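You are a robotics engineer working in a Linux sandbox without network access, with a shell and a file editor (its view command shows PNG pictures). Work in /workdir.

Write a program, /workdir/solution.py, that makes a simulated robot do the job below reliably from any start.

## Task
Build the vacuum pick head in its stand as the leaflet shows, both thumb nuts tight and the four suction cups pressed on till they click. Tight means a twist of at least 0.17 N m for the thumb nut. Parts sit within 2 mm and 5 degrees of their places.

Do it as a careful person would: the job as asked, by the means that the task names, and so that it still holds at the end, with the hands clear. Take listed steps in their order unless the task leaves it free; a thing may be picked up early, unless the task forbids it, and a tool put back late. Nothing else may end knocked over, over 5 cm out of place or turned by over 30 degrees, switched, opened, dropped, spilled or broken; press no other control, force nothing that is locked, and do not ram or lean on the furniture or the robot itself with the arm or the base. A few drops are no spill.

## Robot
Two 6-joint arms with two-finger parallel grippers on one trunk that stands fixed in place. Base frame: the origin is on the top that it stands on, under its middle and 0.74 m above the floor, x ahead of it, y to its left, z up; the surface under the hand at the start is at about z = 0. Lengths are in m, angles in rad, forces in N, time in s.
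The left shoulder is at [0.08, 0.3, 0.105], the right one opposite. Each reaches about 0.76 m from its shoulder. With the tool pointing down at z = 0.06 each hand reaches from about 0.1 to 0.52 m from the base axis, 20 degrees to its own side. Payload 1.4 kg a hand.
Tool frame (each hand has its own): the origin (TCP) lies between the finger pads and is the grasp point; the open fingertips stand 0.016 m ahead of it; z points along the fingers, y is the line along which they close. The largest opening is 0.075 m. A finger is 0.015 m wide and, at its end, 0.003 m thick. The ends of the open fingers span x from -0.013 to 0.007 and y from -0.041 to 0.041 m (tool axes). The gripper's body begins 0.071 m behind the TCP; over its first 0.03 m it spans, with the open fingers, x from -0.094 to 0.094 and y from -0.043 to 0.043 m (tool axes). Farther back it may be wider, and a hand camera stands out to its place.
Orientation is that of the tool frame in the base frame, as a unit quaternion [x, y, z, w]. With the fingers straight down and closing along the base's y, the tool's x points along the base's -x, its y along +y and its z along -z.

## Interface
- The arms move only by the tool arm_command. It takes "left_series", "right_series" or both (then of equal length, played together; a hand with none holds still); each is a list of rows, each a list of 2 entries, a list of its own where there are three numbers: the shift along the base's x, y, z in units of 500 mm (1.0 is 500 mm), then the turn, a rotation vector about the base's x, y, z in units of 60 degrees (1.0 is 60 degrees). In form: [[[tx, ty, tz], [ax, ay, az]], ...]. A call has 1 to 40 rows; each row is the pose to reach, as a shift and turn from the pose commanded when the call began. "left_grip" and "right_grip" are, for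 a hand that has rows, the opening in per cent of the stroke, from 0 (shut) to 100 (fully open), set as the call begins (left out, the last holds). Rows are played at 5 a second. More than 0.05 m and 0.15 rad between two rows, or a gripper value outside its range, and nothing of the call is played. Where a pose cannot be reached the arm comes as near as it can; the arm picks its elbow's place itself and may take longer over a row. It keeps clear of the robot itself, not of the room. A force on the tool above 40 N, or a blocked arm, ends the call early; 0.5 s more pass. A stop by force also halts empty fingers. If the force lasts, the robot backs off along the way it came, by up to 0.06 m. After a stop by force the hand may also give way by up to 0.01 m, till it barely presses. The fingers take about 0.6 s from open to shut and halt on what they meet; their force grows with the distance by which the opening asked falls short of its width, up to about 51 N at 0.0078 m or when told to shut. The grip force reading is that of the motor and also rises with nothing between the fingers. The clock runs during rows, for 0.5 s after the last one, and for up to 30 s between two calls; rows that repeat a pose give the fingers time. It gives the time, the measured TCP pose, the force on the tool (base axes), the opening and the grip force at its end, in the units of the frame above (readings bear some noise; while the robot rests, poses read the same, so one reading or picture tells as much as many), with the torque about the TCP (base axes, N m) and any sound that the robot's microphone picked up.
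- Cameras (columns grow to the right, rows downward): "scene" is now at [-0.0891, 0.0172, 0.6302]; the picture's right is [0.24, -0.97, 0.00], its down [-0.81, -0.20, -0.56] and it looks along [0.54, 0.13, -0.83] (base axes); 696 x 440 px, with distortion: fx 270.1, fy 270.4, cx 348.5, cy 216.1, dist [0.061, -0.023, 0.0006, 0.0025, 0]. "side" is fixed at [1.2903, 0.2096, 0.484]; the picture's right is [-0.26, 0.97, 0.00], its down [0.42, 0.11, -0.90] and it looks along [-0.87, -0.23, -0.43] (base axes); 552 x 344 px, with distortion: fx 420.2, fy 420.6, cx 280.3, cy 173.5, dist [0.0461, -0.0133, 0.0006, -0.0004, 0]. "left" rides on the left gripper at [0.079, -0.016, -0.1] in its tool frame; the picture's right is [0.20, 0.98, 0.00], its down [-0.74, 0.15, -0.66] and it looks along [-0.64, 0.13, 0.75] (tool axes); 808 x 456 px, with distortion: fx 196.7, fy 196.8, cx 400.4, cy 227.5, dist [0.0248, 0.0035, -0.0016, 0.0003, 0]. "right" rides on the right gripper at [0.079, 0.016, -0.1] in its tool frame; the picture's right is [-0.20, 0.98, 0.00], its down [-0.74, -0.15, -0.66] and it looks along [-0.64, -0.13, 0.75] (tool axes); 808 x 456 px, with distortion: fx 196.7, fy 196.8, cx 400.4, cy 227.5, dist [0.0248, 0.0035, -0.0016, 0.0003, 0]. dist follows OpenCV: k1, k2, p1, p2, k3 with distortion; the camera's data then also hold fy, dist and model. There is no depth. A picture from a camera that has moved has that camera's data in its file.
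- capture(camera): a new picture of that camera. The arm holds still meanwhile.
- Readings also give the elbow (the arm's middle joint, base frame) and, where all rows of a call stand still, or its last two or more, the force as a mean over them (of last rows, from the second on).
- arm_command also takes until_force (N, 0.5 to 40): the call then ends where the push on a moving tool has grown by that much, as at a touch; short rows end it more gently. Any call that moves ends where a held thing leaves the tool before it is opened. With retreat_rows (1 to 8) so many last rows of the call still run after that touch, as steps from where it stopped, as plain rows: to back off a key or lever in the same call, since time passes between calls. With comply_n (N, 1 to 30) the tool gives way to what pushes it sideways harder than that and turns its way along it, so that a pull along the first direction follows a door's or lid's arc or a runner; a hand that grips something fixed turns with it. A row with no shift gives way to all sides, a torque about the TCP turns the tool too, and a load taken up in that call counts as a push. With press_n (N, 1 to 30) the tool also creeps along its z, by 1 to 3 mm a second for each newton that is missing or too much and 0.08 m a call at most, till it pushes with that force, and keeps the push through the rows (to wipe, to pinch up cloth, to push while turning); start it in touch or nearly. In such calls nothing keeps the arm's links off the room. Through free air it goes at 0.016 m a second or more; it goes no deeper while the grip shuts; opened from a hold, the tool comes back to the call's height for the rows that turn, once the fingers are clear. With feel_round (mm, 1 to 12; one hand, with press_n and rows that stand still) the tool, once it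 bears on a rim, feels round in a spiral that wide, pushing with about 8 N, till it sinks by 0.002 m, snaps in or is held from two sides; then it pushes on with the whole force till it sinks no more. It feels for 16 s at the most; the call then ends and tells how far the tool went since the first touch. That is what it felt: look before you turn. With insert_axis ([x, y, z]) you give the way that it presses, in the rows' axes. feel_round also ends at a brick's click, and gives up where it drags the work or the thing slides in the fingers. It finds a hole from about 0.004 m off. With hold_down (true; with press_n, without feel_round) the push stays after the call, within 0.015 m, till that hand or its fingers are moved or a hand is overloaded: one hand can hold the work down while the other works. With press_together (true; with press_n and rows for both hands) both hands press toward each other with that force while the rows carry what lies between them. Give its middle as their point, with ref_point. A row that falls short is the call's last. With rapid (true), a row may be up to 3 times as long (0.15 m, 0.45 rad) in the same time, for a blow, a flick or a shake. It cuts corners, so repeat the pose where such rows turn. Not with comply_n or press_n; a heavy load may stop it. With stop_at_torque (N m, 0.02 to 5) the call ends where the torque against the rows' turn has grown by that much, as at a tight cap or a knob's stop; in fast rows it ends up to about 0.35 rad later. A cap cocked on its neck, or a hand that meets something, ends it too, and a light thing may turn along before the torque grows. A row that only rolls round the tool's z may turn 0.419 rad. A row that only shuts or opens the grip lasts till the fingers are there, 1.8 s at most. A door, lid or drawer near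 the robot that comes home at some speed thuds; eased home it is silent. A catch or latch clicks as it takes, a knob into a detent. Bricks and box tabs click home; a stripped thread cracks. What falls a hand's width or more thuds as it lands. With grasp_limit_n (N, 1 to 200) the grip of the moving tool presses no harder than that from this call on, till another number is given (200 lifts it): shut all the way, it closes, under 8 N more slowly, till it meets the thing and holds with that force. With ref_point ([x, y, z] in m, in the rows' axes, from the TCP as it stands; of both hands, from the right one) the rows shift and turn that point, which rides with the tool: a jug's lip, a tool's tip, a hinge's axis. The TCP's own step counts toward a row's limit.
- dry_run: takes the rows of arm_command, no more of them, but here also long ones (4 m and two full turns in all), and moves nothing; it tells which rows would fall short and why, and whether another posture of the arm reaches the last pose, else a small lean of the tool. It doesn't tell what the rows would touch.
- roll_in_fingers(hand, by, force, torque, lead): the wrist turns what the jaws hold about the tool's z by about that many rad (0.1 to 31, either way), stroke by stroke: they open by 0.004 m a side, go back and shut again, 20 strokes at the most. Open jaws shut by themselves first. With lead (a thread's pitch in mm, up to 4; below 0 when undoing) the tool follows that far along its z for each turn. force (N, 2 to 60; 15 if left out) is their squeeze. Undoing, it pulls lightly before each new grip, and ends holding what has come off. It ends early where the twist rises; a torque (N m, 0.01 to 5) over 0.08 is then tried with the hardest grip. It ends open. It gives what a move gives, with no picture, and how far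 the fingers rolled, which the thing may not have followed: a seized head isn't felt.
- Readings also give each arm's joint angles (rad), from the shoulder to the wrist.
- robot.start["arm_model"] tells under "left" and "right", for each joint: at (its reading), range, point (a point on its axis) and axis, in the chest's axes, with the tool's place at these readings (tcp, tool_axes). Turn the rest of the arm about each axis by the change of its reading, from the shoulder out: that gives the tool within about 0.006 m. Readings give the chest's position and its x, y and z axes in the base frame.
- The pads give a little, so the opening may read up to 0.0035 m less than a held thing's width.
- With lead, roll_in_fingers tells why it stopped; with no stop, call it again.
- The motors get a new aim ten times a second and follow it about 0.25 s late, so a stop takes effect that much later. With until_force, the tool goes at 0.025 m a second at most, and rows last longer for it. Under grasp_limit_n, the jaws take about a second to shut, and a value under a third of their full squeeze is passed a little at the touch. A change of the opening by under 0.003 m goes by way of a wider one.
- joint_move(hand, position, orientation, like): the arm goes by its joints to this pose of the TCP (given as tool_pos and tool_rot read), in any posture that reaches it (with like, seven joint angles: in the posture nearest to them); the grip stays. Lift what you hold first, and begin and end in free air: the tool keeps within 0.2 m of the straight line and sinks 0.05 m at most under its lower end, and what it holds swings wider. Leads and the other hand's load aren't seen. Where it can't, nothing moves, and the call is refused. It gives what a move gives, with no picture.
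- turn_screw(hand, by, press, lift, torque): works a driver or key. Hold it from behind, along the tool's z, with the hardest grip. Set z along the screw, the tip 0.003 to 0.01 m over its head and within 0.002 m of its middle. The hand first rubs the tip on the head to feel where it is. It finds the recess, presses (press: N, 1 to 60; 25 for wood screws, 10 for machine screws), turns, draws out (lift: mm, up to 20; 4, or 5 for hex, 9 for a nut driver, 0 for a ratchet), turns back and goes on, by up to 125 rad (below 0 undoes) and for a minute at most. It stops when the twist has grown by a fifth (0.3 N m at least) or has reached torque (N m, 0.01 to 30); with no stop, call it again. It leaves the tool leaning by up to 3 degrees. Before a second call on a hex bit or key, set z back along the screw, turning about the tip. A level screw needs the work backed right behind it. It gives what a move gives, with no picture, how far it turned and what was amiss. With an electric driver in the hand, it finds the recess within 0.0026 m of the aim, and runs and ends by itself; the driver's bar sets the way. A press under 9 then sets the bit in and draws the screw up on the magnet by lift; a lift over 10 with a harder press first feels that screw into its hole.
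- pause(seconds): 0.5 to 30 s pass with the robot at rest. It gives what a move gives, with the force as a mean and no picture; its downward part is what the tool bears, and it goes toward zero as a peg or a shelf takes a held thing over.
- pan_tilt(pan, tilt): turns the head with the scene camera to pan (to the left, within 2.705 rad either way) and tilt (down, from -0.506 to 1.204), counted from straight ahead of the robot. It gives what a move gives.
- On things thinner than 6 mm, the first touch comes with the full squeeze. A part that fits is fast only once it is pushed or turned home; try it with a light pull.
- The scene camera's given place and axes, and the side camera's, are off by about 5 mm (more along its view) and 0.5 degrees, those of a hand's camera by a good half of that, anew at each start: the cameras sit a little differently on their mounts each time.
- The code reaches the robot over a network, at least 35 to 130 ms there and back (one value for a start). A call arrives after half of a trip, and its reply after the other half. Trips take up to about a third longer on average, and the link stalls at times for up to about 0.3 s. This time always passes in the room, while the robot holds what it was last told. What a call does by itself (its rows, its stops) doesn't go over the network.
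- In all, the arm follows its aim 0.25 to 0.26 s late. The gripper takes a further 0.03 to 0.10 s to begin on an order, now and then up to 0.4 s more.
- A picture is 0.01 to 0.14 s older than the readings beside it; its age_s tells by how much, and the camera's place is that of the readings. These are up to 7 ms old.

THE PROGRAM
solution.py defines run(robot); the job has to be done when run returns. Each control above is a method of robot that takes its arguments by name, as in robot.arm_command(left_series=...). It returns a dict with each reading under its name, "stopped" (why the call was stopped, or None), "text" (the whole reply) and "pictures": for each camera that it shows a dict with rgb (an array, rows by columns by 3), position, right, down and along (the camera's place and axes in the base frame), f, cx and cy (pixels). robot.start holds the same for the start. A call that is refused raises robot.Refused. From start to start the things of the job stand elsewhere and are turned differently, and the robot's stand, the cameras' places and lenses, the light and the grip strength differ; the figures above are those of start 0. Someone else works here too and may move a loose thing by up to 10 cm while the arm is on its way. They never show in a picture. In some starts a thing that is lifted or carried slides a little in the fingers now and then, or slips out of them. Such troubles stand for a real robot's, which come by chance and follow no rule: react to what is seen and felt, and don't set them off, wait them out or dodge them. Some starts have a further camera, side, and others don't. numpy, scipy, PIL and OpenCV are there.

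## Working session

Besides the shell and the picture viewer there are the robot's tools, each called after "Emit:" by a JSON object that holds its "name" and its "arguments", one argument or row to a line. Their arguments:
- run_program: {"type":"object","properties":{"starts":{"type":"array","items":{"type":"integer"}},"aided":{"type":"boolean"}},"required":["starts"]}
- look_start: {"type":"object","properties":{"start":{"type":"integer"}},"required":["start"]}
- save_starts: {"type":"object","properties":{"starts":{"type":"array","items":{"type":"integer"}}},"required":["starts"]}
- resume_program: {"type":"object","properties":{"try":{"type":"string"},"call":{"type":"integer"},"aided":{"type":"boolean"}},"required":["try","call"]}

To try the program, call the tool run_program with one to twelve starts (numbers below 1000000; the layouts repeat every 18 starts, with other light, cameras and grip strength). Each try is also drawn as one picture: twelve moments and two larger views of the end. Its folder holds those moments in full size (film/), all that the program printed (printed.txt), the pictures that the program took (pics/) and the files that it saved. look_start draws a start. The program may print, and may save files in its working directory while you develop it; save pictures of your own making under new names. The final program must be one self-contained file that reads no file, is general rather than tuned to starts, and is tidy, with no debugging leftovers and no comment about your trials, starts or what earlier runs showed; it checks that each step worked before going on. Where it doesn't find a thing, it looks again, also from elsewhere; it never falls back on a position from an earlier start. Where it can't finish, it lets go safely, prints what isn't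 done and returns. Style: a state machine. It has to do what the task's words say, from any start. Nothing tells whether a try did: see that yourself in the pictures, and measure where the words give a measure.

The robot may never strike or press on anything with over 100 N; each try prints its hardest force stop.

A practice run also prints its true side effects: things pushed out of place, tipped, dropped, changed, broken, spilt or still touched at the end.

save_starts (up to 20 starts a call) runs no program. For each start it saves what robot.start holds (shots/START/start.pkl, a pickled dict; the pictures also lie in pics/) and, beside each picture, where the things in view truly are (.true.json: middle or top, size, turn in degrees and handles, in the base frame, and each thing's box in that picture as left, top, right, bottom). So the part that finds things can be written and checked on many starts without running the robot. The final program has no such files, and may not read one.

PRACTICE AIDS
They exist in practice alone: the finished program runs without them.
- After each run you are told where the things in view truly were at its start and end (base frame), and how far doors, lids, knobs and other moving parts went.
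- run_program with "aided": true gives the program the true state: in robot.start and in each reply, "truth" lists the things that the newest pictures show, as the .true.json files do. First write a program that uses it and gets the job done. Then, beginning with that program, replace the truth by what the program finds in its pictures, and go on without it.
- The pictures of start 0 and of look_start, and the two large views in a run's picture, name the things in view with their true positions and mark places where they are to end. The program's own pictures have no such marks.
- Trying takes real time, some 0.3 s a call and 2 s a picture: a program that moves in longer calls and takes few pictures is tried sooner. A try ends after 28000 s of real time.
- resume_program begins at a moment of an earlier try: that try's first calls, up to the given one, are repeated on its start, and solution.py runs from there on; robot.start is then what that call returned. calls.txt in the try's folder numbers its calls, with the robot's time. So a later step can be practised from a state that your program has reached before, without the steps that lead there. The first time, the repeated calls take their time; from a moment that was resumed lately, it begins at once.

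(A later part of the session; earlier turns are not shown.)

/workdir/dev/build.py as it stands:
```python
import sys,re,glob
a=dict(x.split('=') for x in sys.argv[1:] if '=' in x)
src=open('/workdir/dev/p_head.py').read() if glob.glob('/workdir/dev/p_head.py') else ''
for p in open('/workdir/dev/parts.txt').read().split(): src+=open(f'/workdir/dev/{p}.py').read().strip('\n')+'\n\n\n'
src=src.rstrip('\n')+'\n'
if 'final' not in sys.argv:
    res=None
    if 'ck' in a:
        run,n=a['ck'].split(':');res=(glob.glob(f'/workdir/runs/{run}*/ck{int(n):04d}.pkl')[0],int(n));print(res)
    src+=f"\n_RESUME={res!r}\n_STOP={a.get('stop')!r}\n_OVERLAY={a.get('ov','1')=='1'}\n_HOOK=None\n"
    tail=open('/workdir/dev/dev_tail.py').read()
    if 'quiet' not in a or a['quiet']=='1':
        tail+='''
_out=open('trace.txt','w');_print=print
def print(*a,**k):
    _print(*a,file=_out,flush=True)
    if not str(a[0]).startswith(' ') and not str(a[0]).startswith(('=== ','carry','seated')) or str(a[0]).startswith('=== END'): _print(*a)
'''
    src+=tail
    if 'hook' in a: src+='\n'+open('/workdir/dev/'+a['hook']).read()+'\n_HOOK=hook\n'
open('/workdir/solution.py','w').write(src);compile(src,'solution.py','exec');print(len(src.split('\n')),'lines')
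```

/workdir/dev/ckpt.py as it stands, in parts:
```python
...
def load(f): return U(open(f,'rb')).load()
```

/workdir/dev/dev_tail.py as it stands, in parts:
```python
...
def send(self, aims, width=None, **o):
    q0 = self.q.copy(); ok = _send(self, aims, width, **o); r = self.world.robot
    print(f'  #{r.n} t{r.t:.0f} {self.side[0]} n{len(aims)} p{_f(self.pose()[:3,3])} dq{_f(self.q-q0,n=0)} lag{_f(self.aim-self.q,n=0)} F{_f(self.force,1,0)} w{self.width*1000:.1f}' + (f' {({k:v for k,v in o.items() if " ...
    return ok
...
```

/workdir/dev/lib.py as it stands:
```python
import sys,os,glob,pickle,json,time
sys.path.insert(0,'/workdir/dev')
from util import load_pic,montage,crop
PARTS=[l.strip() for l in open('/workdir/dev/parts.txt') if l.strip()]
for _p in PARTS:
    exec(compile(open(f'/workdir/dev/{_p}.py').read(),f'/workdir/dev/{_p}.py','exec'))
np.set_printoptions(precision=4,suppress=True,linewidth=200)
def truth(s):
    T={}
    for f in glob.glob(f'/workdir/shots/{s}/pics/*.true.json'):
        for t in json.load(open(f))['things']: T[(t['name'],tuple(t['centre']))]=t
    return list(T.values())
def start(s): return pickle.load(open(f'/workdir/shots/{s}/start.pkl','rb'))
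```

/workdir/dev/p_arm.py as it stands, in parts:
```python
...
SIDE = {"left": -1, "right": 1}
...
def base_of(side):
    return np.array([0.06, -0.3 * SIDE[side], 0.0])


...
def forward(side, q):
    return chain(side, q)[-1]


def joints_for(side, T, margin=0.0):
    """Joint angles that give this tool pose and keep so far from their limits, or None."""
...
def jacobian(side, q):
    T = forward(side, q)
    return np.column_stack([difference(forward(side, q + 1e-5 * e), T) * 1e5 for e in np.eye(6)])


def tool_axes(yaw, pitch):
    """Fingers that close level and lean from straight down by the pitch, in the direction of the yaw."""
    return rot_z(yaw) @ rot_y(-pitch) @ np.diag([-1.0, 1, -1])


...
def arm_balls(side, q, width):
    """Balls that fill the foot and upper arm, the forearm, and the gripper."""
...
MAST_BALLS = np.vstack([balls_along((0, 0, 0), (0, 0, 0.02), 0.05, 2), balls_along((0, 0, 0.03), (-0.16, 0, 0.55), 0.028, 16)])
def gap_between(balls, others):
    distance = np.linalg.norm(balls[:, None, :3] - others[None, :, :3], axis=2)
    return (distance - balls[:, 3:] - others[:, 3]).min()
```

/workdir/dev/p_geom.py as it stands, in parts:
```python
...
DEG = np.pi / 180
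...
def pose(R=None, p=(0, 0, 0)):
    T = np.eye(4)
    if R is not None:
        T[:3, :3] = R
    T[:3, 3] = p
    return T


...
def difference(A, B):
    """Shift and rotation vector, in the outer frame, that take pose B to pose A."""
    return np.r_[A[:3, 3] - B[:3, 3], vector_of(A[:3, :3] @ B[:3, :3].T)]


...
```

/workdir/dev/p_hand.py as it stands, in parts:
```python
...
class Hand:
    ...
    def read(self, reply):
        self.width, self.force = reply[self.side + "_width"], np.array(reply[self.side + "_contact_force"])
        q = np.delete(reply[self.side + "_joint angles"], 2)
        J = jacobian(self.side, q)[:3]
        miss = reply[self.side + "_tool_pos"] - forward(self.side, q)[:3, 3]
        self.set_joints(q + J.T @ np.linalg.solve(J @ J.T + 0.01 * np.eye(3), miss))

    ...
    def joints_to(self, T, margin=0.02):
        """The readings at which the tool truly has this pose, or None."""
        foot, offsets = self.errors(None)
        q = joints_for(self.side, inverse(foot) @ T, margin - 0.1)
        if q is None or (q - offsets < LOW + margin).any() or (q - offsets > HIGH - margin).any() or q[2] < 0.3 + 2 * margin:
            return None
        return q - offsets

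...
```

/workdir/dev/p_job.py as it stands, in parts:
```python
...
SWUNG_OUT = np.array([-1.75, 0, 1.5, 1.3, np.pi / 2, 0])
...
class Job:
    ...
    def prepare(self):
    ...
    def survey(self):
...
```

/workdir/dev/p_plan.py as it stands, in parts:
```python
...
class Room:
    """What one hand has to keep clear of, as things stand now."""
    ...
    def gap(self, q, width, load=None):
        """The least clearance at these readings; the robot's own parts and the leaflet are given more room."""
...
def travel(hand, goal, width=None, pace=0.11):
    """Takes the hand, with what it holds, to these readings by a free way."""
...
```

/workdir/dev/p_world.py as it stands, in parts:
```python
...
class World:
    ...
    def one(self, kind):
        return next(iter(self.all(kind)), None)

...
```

```bash
cd /workdir/runs/007_start9; cut -c1-250 trace.txt | sed -n '1,200p'; tail -3 calls.txt | cut -c1-300
```

```text
=== prepare #0 t0 real0
  #2 t5 l n15 p[214.1 298.5 203.3] dq[11 -1160 675 -85 24 -23] lag[-1 0 10 -13 6 -8] F[0 0 5] w75.0
  #4 t10 r n15 p[213.8 -298.5 202.4] dq[11 -1173 725 -128 18 -24] lag[0 1 6 -13 9 -7] F[1 -0 3] w75.0
  #5 t15 l n21 p[8.0 592.8 197.9] dq[-1780 744 -505 19 -27 18] lag[-4 9 -17 0 -4 11] F[1 -5 -5] w75.0
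=== survey #5 t15 real10
leaflet 0.76 1.0 [ 0.558 -0.035  4.735]
stand 0.7 0.89 [0.203 0.08  1.563]
plate rest 0.91 0.84 [0.244 0.323 1.505]
board 0.88 0.81 [ 0.221 -0.269  1.374]
block 0.96 0.89 [ 0.316 -0.213  1.727]
bar rest 0.8 0.94 [0.39  0.295 1.537]
nut 0.93 0.85 [ 0.142 -0.098  0.   ]
nut 0.83 0.92 [ 0.034 -0.174  0.   ]
=== bar #7 t16 real26
carry bar left 0.63 [0.    0.    0.006] 10 0 0.0 None None
  #8 t36 l n30 p[390.6 293.0 94.9] dq[1736 195 182 -94 191 1505] lag[8 14 7 -7 13 8] F[-1 2 2] w48.0
  #9 LOOK l sup0.84 z3.5 jump[13.9 7.1 2.7][0.7 -3.0 3.1] ba1.0/81 ba0.8/298 cpu1.0
  #10 t39 l n4 p[386.6 288.3 89.5] dq[34 1 30 33 -10 -35] lag[6 14 12 7 -8 -11] F[-1 0 0] w48.0
      miss[-1.9 0.1 1.3] [0.2 0.5 -0.2]
  #11 t40 l n2 p[387.6 288.4 88.6] dq[-4 1 2 -6 -0 -0] lag[-4 13 13 -14 -12 8] F[-0 -1 2] w48.0
      miss[-0.8 0.2 0.4] [0.2 0.3 -0.2]
  #12 t42 l n7 p[388.9 288.2 56.0] dq[-1 23 103 -130 -2 3] lag[-6 11 14 -11 -12 8] F[0 -0 3] w48.0
      miss[0.5 0.0 -0.2] [0.1 0.1 -0.1]
  #13 LOOK l sup0.79 z3.8 jump[0.2 1.4 0.1][0.0 -0.0 0.4] ba0.9/79 ba0.8/245 cpu0.9
  #14 t44 l n2 p[387.9 289.5 52.3] dq[-2 -2 19 -18 -5 6] lag[-5 3 3 -2 -9 11] F[3 -0 1] w48.0
      miss[-0.7 -0.1 -1.9] [-0.2 -0.0 -0.1]
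  #15 t45 l n2 p[389.6 289.7 54.9] dq[4 1 -12 8 5 5] lag[1 13 -16 10 13 6] F[-6 1 -2] w48.0
      miss[1.0 0.1 0.7] [-0.1 -0.2 0.2]
  #16 t46 l n2 p[389.2 289.7 54.7] dq[1 1 -0 1 2 -7] lag[7 12 8 10 12 -9] F[1 1 2] w48.0
      miss[0.6 0.1 0.5] [0.1 -0.1 0.1]
  #17 LOOK l sup0.79 z3.8 jump[0.5 0.8 0.1][0.1 -0.0 0.4] ba0.9/70 ba0.8/243 cpu0.5
  #18 t48 l n2 p[388.8 288.7 54.8] dq[8 -3 3 0 -4 2] lag[5 -3 9 5 -12 -10] F[1 1 0] w48.0
      miss[0.2 -0.4 0.6] [0.1 -0.1 -0.1]
  #19 LOOK l sup0.78 z1.6 jump[0.6 0.3 -0.1][-0.0 -0.0 0.1] ba0.9/76 ba0.8/244 cpu0.8
  #20 t51 l n7 p[388.7 288.9 54.8] dq[3 -2 2 0 -0 1] lag[5 -3 9 4 -12 -8] F[1 0 1] w35.9 {'grasp_limit_n': 200}
  #21 LOOK l sup0.78 z0.8 jump[0.3 0.1 -0.1][-0.0 0.0 0.0] ba0.8/72 ba0.8/217 cpu0.8
  #22 t54 l n7 p[384.6 288.7 82.9] dq[2 -4 -108 148 -0 4] lag[6 -29 -37 17 -12 -4] F[-1 1 -8] w35.9
      miss[-4.4 -0.2 -11.8] [-0.0 2.1 -0.0]
  #23 LOOK l sup0.81 z2.6 jump[1.1 -0.1 -0.2][0.1 -0.0 -0.0] ba1.0/60 ba0.8/215 cpu0.6
      held bar at[384.6 288.7 62.1] up[2.2 0.1] yaw88.7 inhand[3.5 0.4 20.2] x[-0.5 0.4 0.2 3.3 1.5 3.0] true[374 284 73] yaw-92.0 tilt2 err[11.0 4.7 0.1]
  #25 t67 l n33 p[196.4 78.6 94.9] dq[1049 -262 253 -163 -274 -2064] lag[1 1 -35 -7 -7 -7] F[-3 5 -7] w35.9
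  #26 LOOK l sup0.87 z5.0 jump[-8.2 1.9 -4.1][0.9 0.2 0.3] st1.0/111 ba0.9/213 cpu0.9
      held bar at[188.3 80.8 70.8] up[0.2 -1.0] yaw-89.3 inhand[3.4 0.4 19.7] x[-0.4 0.4 0.7 11.3 -1.3 8.3] true[184 80 82] yaw90.0 tilt1 err[4.4 0.6 -0.2]
  #27 t69 l n5 p[200.5 72.6 79.7] dq[-27 40 5 -62 -6 -15] lag[-6 -2 0 -11 -9 -9] F[-1 -1 -1] w35.9
      miss[1.9 -0.5 1.7] [-0.0 -0.1 0.3]
  #28 LOOK l sup0.90 z1.6 jump[-0.2 0.2 0.4][-0.1 0.2 -0.2] st1.0/56 ba0.9/213 cpu0.8
      held bar at[200.5 72.6 60.1] up[-0.0 0.2] yaw-88.9 inhand[3.4 0.4 19.6] x[-0.4 0.4 0.8 12.0 -1.4 8.0] true[196 72 71] yaw90.0 tilt0 err[4.5 0.7 0.1]
  #29 t71 l n2 p[199.1 73.5 76.4] dq[7 3 12 -9 3 5] lag[4 -3 -0 -10 10 12] F[-0 0 -2] w35.9
      miss[0.5 0.5 -0.5] [0.1 0.1 -0.0]
  #30 t72 l n2 p[199.2 73.3 76.5] dq[0 -1 1 -1 -0 1] lag[6 -31 -1 -9 17 13] F[4 -5 -2] w35.9
      miss[0.5 0.3 -0.4] [0.0 0.1 0.0]
  #31 t74 l n2 p[199.8 73.8 76.6] dq[1 -1 1 -1 7 4] lag[6 -31 -11 -1 12 10] F[4 -4 -3] w35.9
      miss[1.1 0.8 -0.4] [0.1 -0.2 0.3]
  #32 t75 l n2 p[199.0 73.2 77.2] dq[2 1 -3 4 -7 -2] lag[5 -29 -33 9 -11 -11] F[-0 2 -8] w35.9
      miss[0.3 0.3 0.3] [0.1 -0.1 0.2]
  #33 LOOK l sup0.88 z2.9 jump[0.2 0.4 0.3][0.1 -0.0 0.1] st1.0/57 ba0.8/213 cpu0.9
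      held bar at[199.3 73.7 57.5] up[-0.1 -0.2] yaw-88.8 inhand[3.4 0.4 19.6] x[-0.4 0.4 0.8 12.1 -1.0 7.8] true[195 73 68] yaw90.0 tilt1 err[4.3 0.7 0.5]
  #34 t77 l n2 p[199.1 73.2 76.4] dq[4 0 4 -6 -2 -3] lag[4 -32 -2 -7 -12 -11] F[4 -5 -4] w35.9
      miss[0.6 0.2 -0.5] [0.1 -0.1 0.2]
  #35 t78 l n2 p[198.5 73.5 76.6] dq[-0 0 -1 3 -2 -0] lag[6 -33 -26 11 -11 -12] F[2 -2 -7] w35.9
      miss[0.0 0.5 -0.4] [0.1 0.0 0.1]
  #36 t79 l n2 p[198.1 72.8 77.4] dq[1 -2 -1 -1 -4 -2] lag[6 -30 -34 1 -7 -10] F[1 1 -8] w35.9
      miss[-0.3 -0.2 0.4] [-0.2 0.1 -0.0]
  #37 t80 l n2 p[198.6 72.8 77.3] dq[-0 0 -0 -1 6 -2] lag[7 -5 -29 -3 18 -5] F[-2 3 -5] w35.9
      miss[0.1 -0.2 0.4] [-0.1 0.0 -0.1]
  #38 LOOK l sup0.89 z1.1 jump[-0.3 0.3 0.2][0.0 0.1 -0.2] st1.0/56 ba0.9/213 cpu0.9
      held bar at[198.5 73.1 57.6] up[0.1 0.1] yaw-89.4 inhand[3.4 0.4 19.6] x[-0.4 0.4 0.8 12.2 -1.0 7.6] true[194 72 69] yaw90.0 tilt0 err[4.5 1.1 -0.4]
  #39 t82 l n4 p[198.8 73.2 73.0] dq[4 6 13 -17 6 11] lag[4 -2 -0 -9 15 11] F[1 -0 -1] w35.9
      miss[0.3 0.2 -0.2] [0.1 -0.1 0.1]
  #40 t84 l n3 p[199.3 71.5 70.7] dq[1 -0 9 -19 -5 0] lag[4 1 2 -6 -10 3] F[2 -0 0] w35.9
      miss[0.8 -1.5 1.3] [-0.4 -0.3 0.0]
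  #41 t85 l n4 p[198.8 71.0 66.1] dq[-1 5 14 -18 -4 -0] lag[2 -0 1 -3 -7 -3] F[1 -0 -1] w35.9
      miss[0.3 -2.0 0.5] [-0.5 -0.1 -0.0]
  #42 t87 l n4 p[198.9 71.2 64.4] dq[-1 -0 7 -8 5 -0] lag[-1 4 5 -10 19 -6] F[-0 -2 1] w35.9
      miss[0.4 -1.7 2.5] [-0.5 -0.2 -0.0]
  #43 LOOK l sup0.87 z2.2 jump[-0.2 0.2 0.9][-0.1 0.0 0.1] st0.9/115 ba0.9/213 cpu0.8
      held bar at[198.9 71.2 45.4] up[-0.2 0.6] yaw-89.0 inhand[3.4 0.4 19.6] x[-0.4 0.4 0.8 13.3 -0.9 7.8] true[195 70 56] yaw90.0 tilt0 err[3.9 1.3 0.4]
  #44 t89 l n4 p[200.3 72.0 64.8] dq[2 2 -0 -1 10 2] lag[0 3 6 -10 9 -6] F[-0 1 1] w48.2 {'grasp_limit_n': 200}
  #45 t91 l n6 p[202.6 68.9 102.9] dq[-5 -41 -111 117 -1 -5] lag[-4 -11 -23 15 6 -8] F[-2 0 -3] w48.2
      miss[2.3 -3.2 8.1] [-1.7 -1.0 0.0]
  #46 LOOK l sup0.93 z3.0 jump[-0.5 0.9 0.5][0.2 -0.1 -0.3] st1.0/132 ba0.9/238 cpu0.9
seated bar [ 1.336  0.082  1.265 -2.777 -3.319 -0.208]
=== stem #46 t91 real134
carry stem left 1.39 [0.    0.    0.015] 50 None 0.0 -1.138191126834019 -0.9190068180841799
  #47 t110 l n33 p[327.0 -286.3 98.1] dq[105 986 -1187 -510 92 535] lag[1 38 -44 6 -14 8] F[-3 9 -0] w23.9
  #48 LOOK l sup0.80 z8.3 jump[5.6 5.0 -2.1][1.1 -0.6 0.1] bl1.0/79 st0.7/120 st0.8/140 st0.9/48 cpu1.1
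  #49 t112 l n4 p[328.2 -281.4 73.2] dq[7 22 29 -16 3 15] lag[9 25 5 -14 4 12] F[-1 5 0] w23.9
      miss[3.3 3.2 -4.9] [0.9 0.3 0.3]
  #50 t114 l n2 p[325.9 -283.0 73.7] dq[4 -3 6 -7 1 4] lag[8 -14 11 -17 10 9] F[4 -4 1] w23.9
      miss[1.0 1.6 -4.4] [0.6 0.4 0.3]
  #51 t115 l n5 p[324.0 -284.2 46.2] dq[2 -5 121 -118 2 1] lag[7 -18 5 -14 8 -11] F[5 -7 0] w23.9
      miss[-0.9 0.5 -3.9] [0.3 0.4 0.1]
  #52 LOOK l sup0.75 z4.3 jump[0.4 1.7 -1.9][0.4 0.1 -0.0] bo0.7/40 cu0.7/71 cu0.8/80 bl0.9/116 st0.8/94 st0.8/109 st0.7/118 cpu0.9
  #53 t117 l n2 p[323.5 -284.1 44.4] dq[6 2 -3 -3 9 -7] lag[6 -23 11 -22 11 -8] F[3 -6 -0] w23.9
      miss[-0.6 0.9 -3.7] [0.6 0.1 0.1]
  #54 t118 l n2 p[323.3 -285.8 45.9] dq[-5 1 -2 -5 -12 -1] lag[-2 -27 15 -21 -10 -6] F[2 -5 -0] w23.9
      miss[-0.8 -0.8 -2.2] [0.2 0.2 -0.2]
  #55 t119 l n2 p[325.3 -285.0 45.3] dq[-1 -1 5 -5 14 1] lag[-5 -29 13 -16 10 7] F[5 -11 0] w23.9
      miss[1.1 -0.1 -2.8] [0.2 -0.2 0.2]
  #56 t120 l n2 p[324.6 -283.9 43.1] dq[-0 -1 7 0 -5 4] lag[-5 -30 7 11 -16 8] F[3 -7 -0] w23.9
      miss[0.4 1.1 -5.0] [0.5 -0.0 0.2]
  #57 LOOK l sup0.76 z4.0 jump[-1.0 0.5 -0.3][0.2 -0.0 -0.1] bo0.7/41 cu0.7/70 cu0.8/88 bl0.9/117 st0.8/94 st0.7/108 st0.7/119 cpu0.9
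  #58 t122 l n2 p[323.3 -285.5 48.9] dq[1 -4 -9 2 -5 3] lag[-8 -25 -40 11 -14 11] F[-1 1 -4] w23.9
      miss[-0.9 -0.6 0.8] [-0.1 -0.1 -0.1]
  #59 t124 l n2 p[324.1 -287.7 52.8] dq[-1 2 -12 0 0 3] lag[-9 1 -24 11 -14 8] F[-2 2 -2] w23.9
      miss[-0.1 -2.8 4.7] [-0.7 -0.2 -0.0]
  #60 t125 l n2 p[323.9 -284.1 47.0] dq[-2 -2 17 1 0 -7] lag[-7 -12 6 11 -11 -10] F[2 -4 -0] w23.9
      miss[-0.3 0.8 -1.1] [0.1 0.1 0.0]
  #61 t126 l n2 p[326.0 -289.0 56.6] dq[0 3 -30 3 -0 -3] lag[-5 17 -16 8 -4 -9] F[-6 11 -1] w23.9
      miss[1.9 -4.1 8.6] [-1.1 -0.5 -0.1]
  #62 LOOK l sup0.74 z3.3 jump[0.4 1.2 0.7][0.1 -0.1 -0.1] bo0.7/76 cu0.6/83 cu0.8/38 bl1.0/107 st0.8/109 st0.8/125 st0.6/126 cpu0.7
  #63 t128 l n3 p[323.5 -286.0 47.5] dq[7 3 24 -10 6 12] lag[3 23 9 -11 10 9] F[0 -1 3] w23.9
      miss[-0.5 -1.1 -0.6] [-0.3 -0.0 0.0]
  #64 t129 l n2 p[324.2 -285.8 48.2] dq[-5 -1 -2 2 0 -5] lag[-4 7 -29 18 2 -13] F[-1 3 -1] w23.9
      miss[0.2 -0.8 0.1] [-0.3 -0.0 0.1]
  #65 t130 l n2 p[324.4 -285.2 48.0] dq[-0 1 -3 6 -2 -6] lag[-5 3 -27 15 -4 -10] F[-5 7 -3] w23.9
      miss[0.4 -0.2 -0.0] [0.0 -0.2 -0.1]
  #66 LOOK l sup0.75 z1.7 jump[0.8 1.3 -0.2][0.1 -0.1 0.1] bo0.8/37 cu0.7/74 cu0.9/63 bl0.9/113 st0.7/96 st0.8/110 st0.6/119 cpu0.6
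  #67 t132 l n2 p[323.1 -285.5 47.2] dq[7 4 -6 2 -4 9] lag[3 22 -28 16 -12 9] F[-2 4 0] w23.9
      miss[-0.9 -0.7 -0.9] [-0.0 0.1 -0.2]
  #68 t133 l n2 p[324.4 -285.2 48.8] dq[-3 -2 -1 1 12 -0] lag[-3 -26 -20 16 8 8] F[-0 0 -4] w23.9
      miss[0.5 -0.4 0.7] [-0.1 -0.2 0.2]
  #69 t134 l n2 p[323.7 -283.9 46.8] dq[-3 -1 6 2 -12 0] lag[-7 -25 6 15 -11 2] F[5 -12 1] w23.9
      miss[-0.3 1.0 -1.2] [0.2 0.2 -0.0]
  #70 t135 l n2 p[324.8 -283.7 46.5] dq[4 2 -1 -0 11 -2] lag[-1 3 -31 5 11 -8] F[-2 4 -2] w23.9
      miss[0.9 1.1 -1.6] [0.2 0.0 0.3]
  #71 t137 l n7 p[325.1 -284.3 47.5] dq[-1 0 -2 -1 -0 0] lag[-0 3 -29 6 12 -9] F[-2 3 0] w10.8 {'grasp_limit_n': 30}
  #72 LOOK l sup0.67 z3.6 jump[-0.5 0.9 -0.4][0.1 0.1 0.2] bo0.6/38 cu0.7/73 cu0.8/64 bl0.7/114 st0.4/52 st0.8/110 st0.6/119 cpu0.7
  #73 t140 l n7 p[324.9 -285.0 80.9] dq[-1 8 -146 138 0 -5] lag[-8 17 -30 22 -3 -9] F[-2 1 -1] w10.7
      miss[0.3 -1.6 -2.2] [-0.2 -0.1 -0.1]
  #74 LOOK l sup0.68 z4.7 jump[-0.7 1.0 0.1][0.3 -0.1 0.1] bl0.5/100 st0.6/78 st0.8/137 st0.7/80 cpu0.7
      held stem at[327.2 -290.2 54.5] up[0.9 -3.0] yaw99.3 inhand[15.7 -0.1 22.3] x[1.4 0.4 0.6 11.8 -53.6 -0.7] true[325 -294 70] yaw-80.0 tilt1 err[2.4 2.9 -0.0]
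  #75 arm_command !! None ["left hand out of reach, approached as far as the arm can: row 29 (row 29: the arm would meet the robot's body; short by 0.004 m and 0.0 rad)"]
  #76 t149 l n33 p[193.4 121.6 134.9] dq[-238 -1884 1781 44 -40 -32] lag[-1 -0 -0 -0 0 -0] F[-0 0 0] w10.7
Traceback (most recent call last):
  File "solution.py", line 1474, in run
    state = job.step(state) if hasattr(job, 'step') else getattr(job, state)()
                                                         ~~~~~~~~~~~~~~~~~~~^^
  File "solution.py", line 1392, in stem
    self.transfer(stems[0], bar, place(holes[4 - len(stems)], BAR_HEIGHT), SPIGOT * MM, [(0, 0, -SPIGOT)])
    ~~~~~~~~~~~~~^^^^^^^^^^^^^^^^^^^^^^^^^^^^^^^^^^^^^^^^^^^^^^^^^^^^^^^^^^^^^^^^^^^^^^^^^^^^^^^^^^^^^^^^^
  File "solution.py", line 1381, in transfer
    self.put(part, carry, parent, local, entry, points)
    ~~~~~~~~^^^^^^^^^^^^^^^^^^^^^^^^^^^^^^^^^^^^^^^^^^^
  File "solution.py", line 1356, in put
    travel(hand, hand.joints_to(goal(HOVER[part.kind])))
    ~~~~~~^^^^^^^^^^^^^^^^^^^^^^^^^^^^^^^^^^^^^^^^^^^^^^
  File "solution.py", line 1168, in travel
    raise Trouble("the arm was stopped on its way")
<run_path>.Trouble: the arm was stopped on its way

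left foot [1.1 5.1 -0.5 -0.3 -22.7 -0.2] off [9.7 14.3 1.1 -27.5 9.5 76.3] lag [-1 -5 -10 3 2 -2 7 23 20 17 14 11]
right foot [0.0 0.0 0.0 0.0 0.0 0.0] off [0.0 0.0 0.0 0.0 0.0 0.0] lag [0 16 -6 2 -4 6 9 16 13 15 13 13]
74 140.4 s capture
75 147.9 s arm_command
76 148.7 s joint_move
```

```bash
cd /workdir/dev; cat > h_cal.py <<'EOF'
def hook(job, state):
    job.prepare(); job.survey(); w = job.world; rng = np.random.default_rng(int(w.reply['left_tool_pos'][0] * 1e4)); data = []; dry = []
    for side in ('left', 'right'):
        h = w.hands[side]; room = Room(h); n = 0
        if side == 'right' and w.one('stand').pose()[0, 3] > 0.3: break
        while n < 12:
            yaw = -SIDE[side] * rng.uniform(-60, 20) * DEG; r = rng.uniform(0.2, 0.72); pitch = np.clip((r - 0.35) * 170 + rng.uniform(0, 25), 0, 70) * DEG
            T = pose(tool_axes(yaw + rng.uniform(-.6, .6), pitch), base_of(side) + (r * np.cos(yaw), r * np.sin(yaw), rng.uniform(0.1, 0.15)))
            q = h.joints_to(T, 0.1)
            if q is None or room.gap(q, .075) < 0.035: continue
            try: travel(h, q)
            except Trouble as e: print('trouble', e); continue
            n += 1; data.append((side, 'fast', None, h.q.copy(), h.aim.copy(), h.q.copy()))
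            s = rng.choice([-1, 1], 6) * np.array([0.03, 0.045, 0.04, 0.045, 0.04, 0.04])
            for k in (1, -1, 1):
                q0 = h.q.copy(); h.send(list(np.linspace(h.aim, q + k * s, 6)[1:]) + [q + k * s] * 2)
                data.append((side, 'slow', np.sign(k * s), q0, h.aim.copy(), h.q.copy()))
        if side == 'left':
            room = Room(h); m = 0
            while m < 60:
                near = m % 3 == 2
                yaw = rng.uniform(-150, 20) * DEG if not near else rng.uniform(-115, -75) * DEG; r = rng.uniform(0.08, 0.27) if not near else rng.uniform(0.2, 0.36)
                T = pose(tool_axes(yaw + rng.uniform(-1.5, 1.5), rng.uniform(-20, 60) * DEG), base_of(side) + (r * np.cos(yaw), r * np.sin(yaw), rng.uniform(0.02, 0.15)))
                q = joints_for(side, T, 0.03)
                if q is None: continue
                up, fo, gr = arm_balls(side, q, h.width); g1, g2 = gap_between(gr, up), gap_between(np.vstack([fo, gr]), MAST_BALLS)
                if not -0.02 < min(g1, g2) < 0.04: continue
                d = difference(T, forward(side, h.aim)); m += 1
                try: txt = w.robot.r.dry_run(left_series=[[(d[:3] / .5).tolist(), (d[3:] / (60 * DEG)).tolist()]])['text']
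                except Exception as e: txt = 'EXC ' + str(e)
                dry.append((q, g1, g2, txt))
            travel(h, SWUNG_OUT)
    _pickle.dump((data, dry), open('cal.pkl', 'wb'))
    return None
EOF
python3 build.py hook=h_cal.py
python3 - <<'EOF'
exec(open('/workdir/dev/lib.py').read())
L=pickle.load(open('../runs/007_start9/log.pkl','rb'));import re
tr=[l for l in open('../runs/007_start9/trace.txt') if re.match(r'  #\d+ t\d+ l',l)];X=[];Y=[]
for l in tr:
    n=int(l.split()[0][1:]);lag=np.array(re.search(r'lag\[(.*?)\]',l).group(1).split(),float)/1e3
    r=[e for e in L if e[0]==n][0][3];q=np.delete(r['left_joint angles'],2)
    X.append(lag);Y.append(jacobian('left',q).T@np.r_[r['left_contact_force'],r['left_moment']])
X=np.array(X)[:-1];Y=np.array(Y)[:-1]
for j in range(6):
    p=np.polyfit(X[:,j],Y[:,j],1);print(j,p,np.std(Y[:,j]-np.polyval(p,X[:,j])).round(3),np.corrcoef(X[:,j],Y[:,j])[0,1].round(2))
print(L[20][3]['text'])
EOF
```

```text
1522 lines
0 [-52.1866  -0.0259] 0.282 -0.7
1 [-15.12     0.3256] 0.966 -0.27
2 [-64.9617  -0.2304] 0.897 -0.79
3 [30.1053  0.007 ] 0.998 0.33
4 [-2.7638  0.034 ] 0.144 -0.21
5 [-7.8392 -0.0151] 0.086 -0.63
taken
```

Emit:
{"name": "run_program", "arguments": {
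  "starts": [13,14,3,11]
}}

```text
start 13: the program ran to its end; ended at 326 s after 168 calls; force stops 1, the hardest at 43 N; side effects: none; picture: runs/008_start13/film.png
truly, at the start (base frame, m): vacuum bar middle [0.364, 0.275, 0.045], turned -92.0 degrees; keeper plate middle [0.203, 0.397, 0.018], turned -77.0 degrees; cup stem middle [0.344, -0.183, 0.036], turned -104.0 degrees; cup stem middle [0.332, -0.231, 0.036], turned -104.0 degrees; cup stem middle [0.319, -0.28, 0.036], turned -104.0 degrees; cup stem middle [0.307, -0.328, 0.036], turned -104.0 degrees; suction cup middle [0.232, -0.136, 0.021], turned -94.0 degrees; suction cup middle [0.228, -0.185, 0.021], turned -94.0 degrees; suction cup middle [0.224, -0.235, 0.021], turned -94.0 degrees; suction cup middle [0.22, -0.285, 0.021], turned -94.0 degrees; thumb nut middle [0.097, -0.138, 0.008], turned 13.0 degrees; thumb nut middle [0.031, -0.143, 0.008], turned 9.0 degrees; bar rest middle [0.364, 0.275, 0.017], turned -92.0 degrees; stem block middle [0.325, -0.255, 0.01], turned -104.0 degrees; peg board middle [0.226, -0.21, 0.008], turned -94.0 degrees; plate rest middle [0.203, 0.397, 0.007], turned -77.0 degrees
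truly, at the end (base frame, m): vacuum bar middle [0.364, 0.275, 0.045], turned -92.0 degrees; keeper plate middle [0.203, 0.397, 0.018], turned -77.0 degrees; cup stem middle [0.344, -0.183, 0.036], turned -104.0 degrees; cup stem middle [0.332, -0.231, 0.036], turned -104.0 degrees; cup stem middle [0.319, -0.28, 0.036], turned -104.0 degrees; cup stem middle [0.307, -0.328, 0.036], turned -104.0 degrees; suction cup middle [0.232, -0.136, 0.021], turned -94.0 degrees; suction cup middle [0.228, -0.185, 0.021], turned -94.0 degrees; suction cup middle [0.224, -0.235, 0.021], turned -94.0 degrees; suction cup middle [0.22, -0.285, 0.021], turned -94.0 degrees; thumb nut middle [0.097, -0.138, 0.008], turned 13.0 degrees; thumb nut middle [0.031, -0.143, 0.008], turned 9.0 degrees; leaflet middle [0.554, -0.001, 0.133], turned -91.0 degrees; bar rest middle [0.364, 0.275, 0.017], turned -92.0 degrees; peg board middle [0.226, -0.21, 0.008], turned -94.0 degrees; stem block middle [0.325, -0.255, 0.01], turned -104.0 degrees
leaflet 0.97 1.0 [0.563 0.007 4.699]
stand 0.86 0.81 [0.199 0.075 1.578]
plate rest 0.78 0.85 [0.205 0.404 1.805]
board 0.87 0.76 [ 0.231 -0.206  1.5  ]
block 0.92 0.9 [ 0.332 -0.25   1.327]
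bar rest 0.86 0.92 [0.368 0.282 1.541]
nut 0.97 0.88 [ 0.035 -0.14   0.   ]
nut 0.95 0.82 [ 0.101 -0.134  0.   ]
trouble the arm was stopped on its way
=== END None #108 t326 real275
left foot [0.0 0.0 0.0 0.0 0.0 0.0] off [0.0 0.0 0.0 0.0 0.0 0.0] lag [-2 -5 3 -6 -2 -1 4 12 14 8 9 11]
right foot [0.0 0.0 0.0 0.0 0.0 0.0] off [0.0 0.0 0.0 0.0 0.0 0.0] lag [-3 -3 0 -5 -2 -0 4 19 17 15 8 8]

start 14: the program ran to its end; ended at 301 s after 165 calls; force stops 0; side effects: none; picture: runs/008_start14/film.png
truly, at the start (base frame, m): vacuum bar middle [0.347, 0.26, 0.045], turned -65.0 degrees; keeper plate middle [0.162, 0.366, 0.018], turned -96.0 degrees; cup stem middle [0.345, -0.126, 0.036], turned -74.0 degrees; cup stem middle [0.359, -0.174, 0.036], turned -74.0 degrees; cup stem middle [0.373, -0.222, 0.036], turned -74.0 degrees; cup stem middle [0.387, -0.27, 0.036], turned -74.0 degrees; suction cup middle [0.264, -0.13, 0.021], turned -96.0 degrees; suction cup middle [0.259, -0.179, 0.021], turned -96.0 degrees; suction cup middle [0.255, -0.229, 0.021], turned -96.0 degrees; suction cup middle [0.25, -0.279, 0.021], turned -96.0 degrees; thumb nut middle [0.085, -0.177, 0.008], turned 4.0 degrees; thumb nut middle [0.169, -0.29, 0.008], turned 1.0 degrees; bar rest middle [0.347, 0.26, 0.017], turned -65.0 degrees; stem block middle [0.366, -0.198, 0.01], turned -74.0 degrees; peg board middle [0.257, -0.204, 0.008], turned -96.0 degrees; plate rest middle [0.162, 0.366, 0.007], turned -96.0 degrees
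truly, at the end (base frame, m): vacuum bar middle [0.347, 0.26, 0.045], turned -65.0 degrees; keeper plate middle [0.162, 0.366, 0.018], turned -96.0 degrees; cup stem middle [0.345, -0.126, 0.036], turned -74.0 degrees; cup stem middle [0.359, -0.174, 0.036], turned -74.0 degrees; cup stem middle [0.373, -0.222, 0.036], turned -74.0 degrees; cup stem middle [0.387, -0.27, 0.036], turned -74.0 degrees; suction cup middle [0.264, -0.13, 0.021], turned -96.0 degrees; suction cup middle [0.259, -0.179, 0.021], turned -96.0 degrees; suction cup middle [0.255, -0.229, 0.021], turned -96.0 degrees; suction cup middle [0.25, -0.279, 0.021], turned -96.0 degrees; thumb nut middle [0.085, -0.177, 0.008], turned 4.0 degrees; thumb nut middle [0.169, -0.29, 0.008], turned 1.0 degrees; peg board middle [0.257, -0.204, 0.008], turned -96.0 degrees; stem block middle [0.366, -0.198, 0.01], turned -74.0 degrees; leaflet middle [0.556, 0.018, 0.133], turned -82.0 degrees; plate rest middle [0.162, 0.366, 0.007], turned -96.0 degrees
leaflet 0.94 0.93 [0.564 0.018 4.849]
stand 0.82 0.77 [0.2   0.07  1.568]
plate rest 0.78 0.91 [0.168 0.365 1.473]
board 0.89 0.77 [ 0.261 -0.204  1.473]
block 0.95 0.87 [ 0.37  -0.197  1.854]
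bar rest 0.76 0.97 [0.353 0.259 2.007]
nut 0.95 0.89 [ 0.172 -0.289  0.   ]
nut 0.88 0.89 [ 0.09  -0.176  0.   ]
=== END None #105 t301 real258
left foot [0.0 0.0 0.0 0.0 0.0 0.0] off [0.0 0.0 0.0 0.0 0.0 0.0] lag [2 0 -1 2 -4 -1 4 17 12 6 10 9]
right foot [0.0 0.0 0.0 0.0 0.0 0.0] off [0.0 0.0 0.0 0.0 0.0 0.0] lag [1 -2 0 -2 -1 3 5 14 15 12 12 8]

start 3: the program ran to its end; ended at 154 s after 116 calls; force stops 0; side effects: none; picture: runs/008_start3/film.png
truly, at the start (base frame, m): vacuum bar middle [0.654, 0.398, 0.045], turned -149.0 degrees; keeper plate middle [0.521, 0.525, 0.018], turned -113.0 degrees; cup stem middle [0.388, 0.082, 0.036], turned -118.0 degrees; cup stem middle [0.365, 0.038, 0.036], turned -118.0 degrees; cup stem middle [0.341, -0.006, 0.036], turned -118.0 degrees; cup stem middle [0.318, -0.051, 0.036], turned -118.0 degrees; suction cup middle [0.27, 0.085, 0.021], turned -141.0 degrees; suction cup middle [0.231, 0.053, 0.021], turned -141.0 degrees; suction cup middle [0.193, 0.021, 0.021], turned -141.0 degrees; suction cup middle [0.154, -0.01, 0.021], turned -141.0 degrees; thumb nut middle [0.13, 0.152, 0.008], turned -64.0 degrees; thumb nut middle [0.048, 0.134, 0.008], turned -30.0 degrees; plate rest middle [0.521, 0.525, 0.007], turned -113.0 degrees; bar rest middle [0.654, 0.398, 0.017], turned -149.0 degrees; stem block middle [0.353, 0.016, 0.01], turned -118.0 degrees; leaflet middle [0.639, 0.064, 0.133], turned -135.0 degrees
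truly, at the end (base frame, m): vacuum bar middle [0.654, 0.398, 0.045], turned -149.0 degrees; keeper plate middle [0.521, 0.525, 0.018], turned -113.0 degrees; cup stem middle [0.388, 0.082, 0.036], turned -118.0 degrees; cup stem middle [0.365, 0.038, 0.036], turned -118.0 degrees; cup stem middle [0.341, -0.006, 0.036], turned -118.0 degrees; cup stem middle [0.318, -0.051, 0.036], turned -118.0 degrees; suction cup middle [0.27, 0.085, 0.021], turned -141.0 degrees; suction cup middle [0.231, 0.053, 0.021], turned -141.0 degrees; suction cup middle [0.193, 0.021, 0.021], turned -141.0 degrees; suction cup middle [0.154, -0.01, 0.021], turned -141.0 degrees; thumb nut middle [0.13, 0.152, 0.008], turned -64.0 degrees; thumb nut middle [0.048, 0.134, 0.008], turned -30.0 degrees; peg board middle [0.212, 0.037, 0.008], turned -141.0 degrees; stem block middle [0.353, 0.016, 0.01], turned -118.0 degrees
leaflet 0.68 1.0 [0.646 0.059 3.93 ]
stand 0.92 0.89 [0.405 0.266 0.785]
plate rest 0.98 0.86 [0.528 0.528 1.168]
board 0.92 0.87 [0.215 0.036 0.687]
block 0.94 0.87 [0.358 0.014 1.09 ]
bar rest 0.96 0.87 [0.663 0.4   0.537]
nut 0.95 0.78 [0.049 0.133 0.   ]
nut 0.96 0.74 [0.132 0.152 0.   ]
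=== END None #56 t154 real164
left foot [0.0 0.0 0.0 0.0 0.0 0.0] off [0.0 0.0 0.0 0.0 0.0 0.0] lag [-4 3 -9 0 -2 -1 8 17 12 16 11 11]
right foot [0.0 0.0 0.0 0.0 0.0 0.0] off [0.0 0.0 0.0 0.0 0.0 0.0] lag [0 10 4 -3 -7 7 9 18 15 16 12 12]

start 11: the program ran to its end; ended at 166 s after 117 calls; force stops 0; side effects: none; picture: runs/008_start11/film.png
truly, at the start (base frame, m): vacuum bar middle [0.739, 0.022, 0.045], turned 144.0 degrees; keeper plate middle [0.694, 0.201, 0.018], turned 148.0 degrees; cup stem middle [0.209, -0.094, 0.036], turned 174.0 degrees; cup stem middle [0.16, -0.089, 0.036], turned 174.0 degrees; cup stem middle [0.11, -0.084, 0.036], turned 174.0 degrees; cup stem middle [0.06, -0.079, 0.036], turned 174.0 degrees; suction cup middle [0.333, -0.004, 0.021], turned 156.0 degrees; suction cup middle [0.288, 0.017, 0.021], turned 156.0 degrees; suction cup middle [0.242, 0.037, 0.021], turned 156.0 degrees; suction cup middle [0.197, 0.058, 0.021], turned 156.0 degrees; thumb nut middle [0.223, 0.239, 0.008], turned -129.0 degrees; thumb nut middle [0.11, 0.071, 0.008], turned -122.0 degrees; leaflet middle [0.528, -0.225, 0.133], turned -177.0 degrees; peg board middle [0.265, 0.027, 0.008], turned 156.0 degrees; plate rest middle [0.694, 0.201, 0.007], turned 148.0 degrees; stem block middle [0.135, -0.086, 0.01], turned 174.0 degrees
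truly, at the end (base frame, m): vacuum bar middle [0.739, 0.022, 0.045], turned 144.0 degrees; keeper plate middle [0.694, 0.201, 0.018], turned 148.0 degrees; cup stem middle [0.209, -0.094, 0.036], turned 174.0 degrees; cup stem middle [0.16, -0.089, 0.036], turned 174.0 degrees; cup stem middle [0.11, -0.084, 0.036], turned 174.0 degrees; cup stem middle [0.06, -0.079, 0.036], turned 174.0 degrees; suction cup middle [0.333, -0.004, 0.021], turned 156.0 degrees; suction cup middle [0.288, 0.017, 0.021], turned 156.0 degrees; suction cup middle [0.242, 0.037, 0.021], turned 156.0 degrees; suction cup middle [0.197, 0.058, 0.021], turned 156.0 degrees; thumb nut middle [0.223, 0.239, 0.008], turned -129.0 degrees; thumb nut middle [0.11, 0.071, 0.008], turned -122.0 degrees; stem block middle [0.135, -0.086, 0.01], turned 174.0 degrees; leaflet middle [0.528, -0.225, 0.133], turned -177.0 degrees; peg board middle [0.265, 0.027, 0.008], turned 156.0 degrees
leaflet 0.86 1.0 [ 0.529 -0.224  3.187]
stand 0.94 0.95 [ 0.477  0.106 -0.001]
plate rest 0.98 0.93 [0.703 0.202 2.592]
board 0.92 0.89 [0.271 0.03  2.716]
block 0.96 0.89 [ 0.141 -0.083  3.039]
bar rest 0.78 0.89 [0.748 0.023 2.514]
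nut 0.98 0.9 [0.23 0.24 0.  ]
nut 0.96 0.79 [0.116 0.073 0.   ]
=== END None #57 t166 real165
left foot [0.0 0.0 0.0 0.0 0.0 0.0] off [0.0 0.0 0.0 0.0 0.0 0.0] lag [3 3 -9 3 -1 1 5 22 15 16 11 12]
right foot [0.0 0.0 0.0 0.0 0.0 0.0] off [0.0 0.0 0.0 0.0 0.0 0.0] lag [0 7 6 -1 -3 9 9 18 15 15 13 12]
```

```bash
cd /workdir/dev; cat parts.txt; wc -l p_*.py; ls; ls ../runs
```

```text
p_geom
p_shape
p_view
p_fit
p_things
p_arm
p_survey
p_world
p_hand
p_plan
p_grasp
p_job
  111 p_arm.py
  127 p_fit.py
   85 p_geom.py
   87 p_grasp.py
  196 p_hand.py
  150 p_job.py
   75 p_plan.py
  112 p_shape.py
  111 p_survey.py
  112 p_things.py
   91 p_view.py
  149 p_world.py
 1406 total
D.json
__pycache__
armerr.py
ba.py
ba0.pkl
ba1.pkl
ba2.py
base0.py
base1.py
build.py
ckpt.py
dev_tail.py
dims.py
fake.py
fing.py
fing2.py
h_cal.py
lib.py
models.py
ortho.py
ov.py
p_arm.py
p_fit.py
p_geom.py
p_grasp.py
p_hand.py
p_job.py
p_plan.py
p_shape.py
p_survey.py
p_things.py
p_view.py
p_world.py
parts.txt
t_plan.py
t_reach.py
t_survey.py
util.py
002_start9
003_start9
004_start9
005_start9
006_start13
006_start14
006_start9
007_start9
008_start11
008_start13
008_start14
008_start3
```

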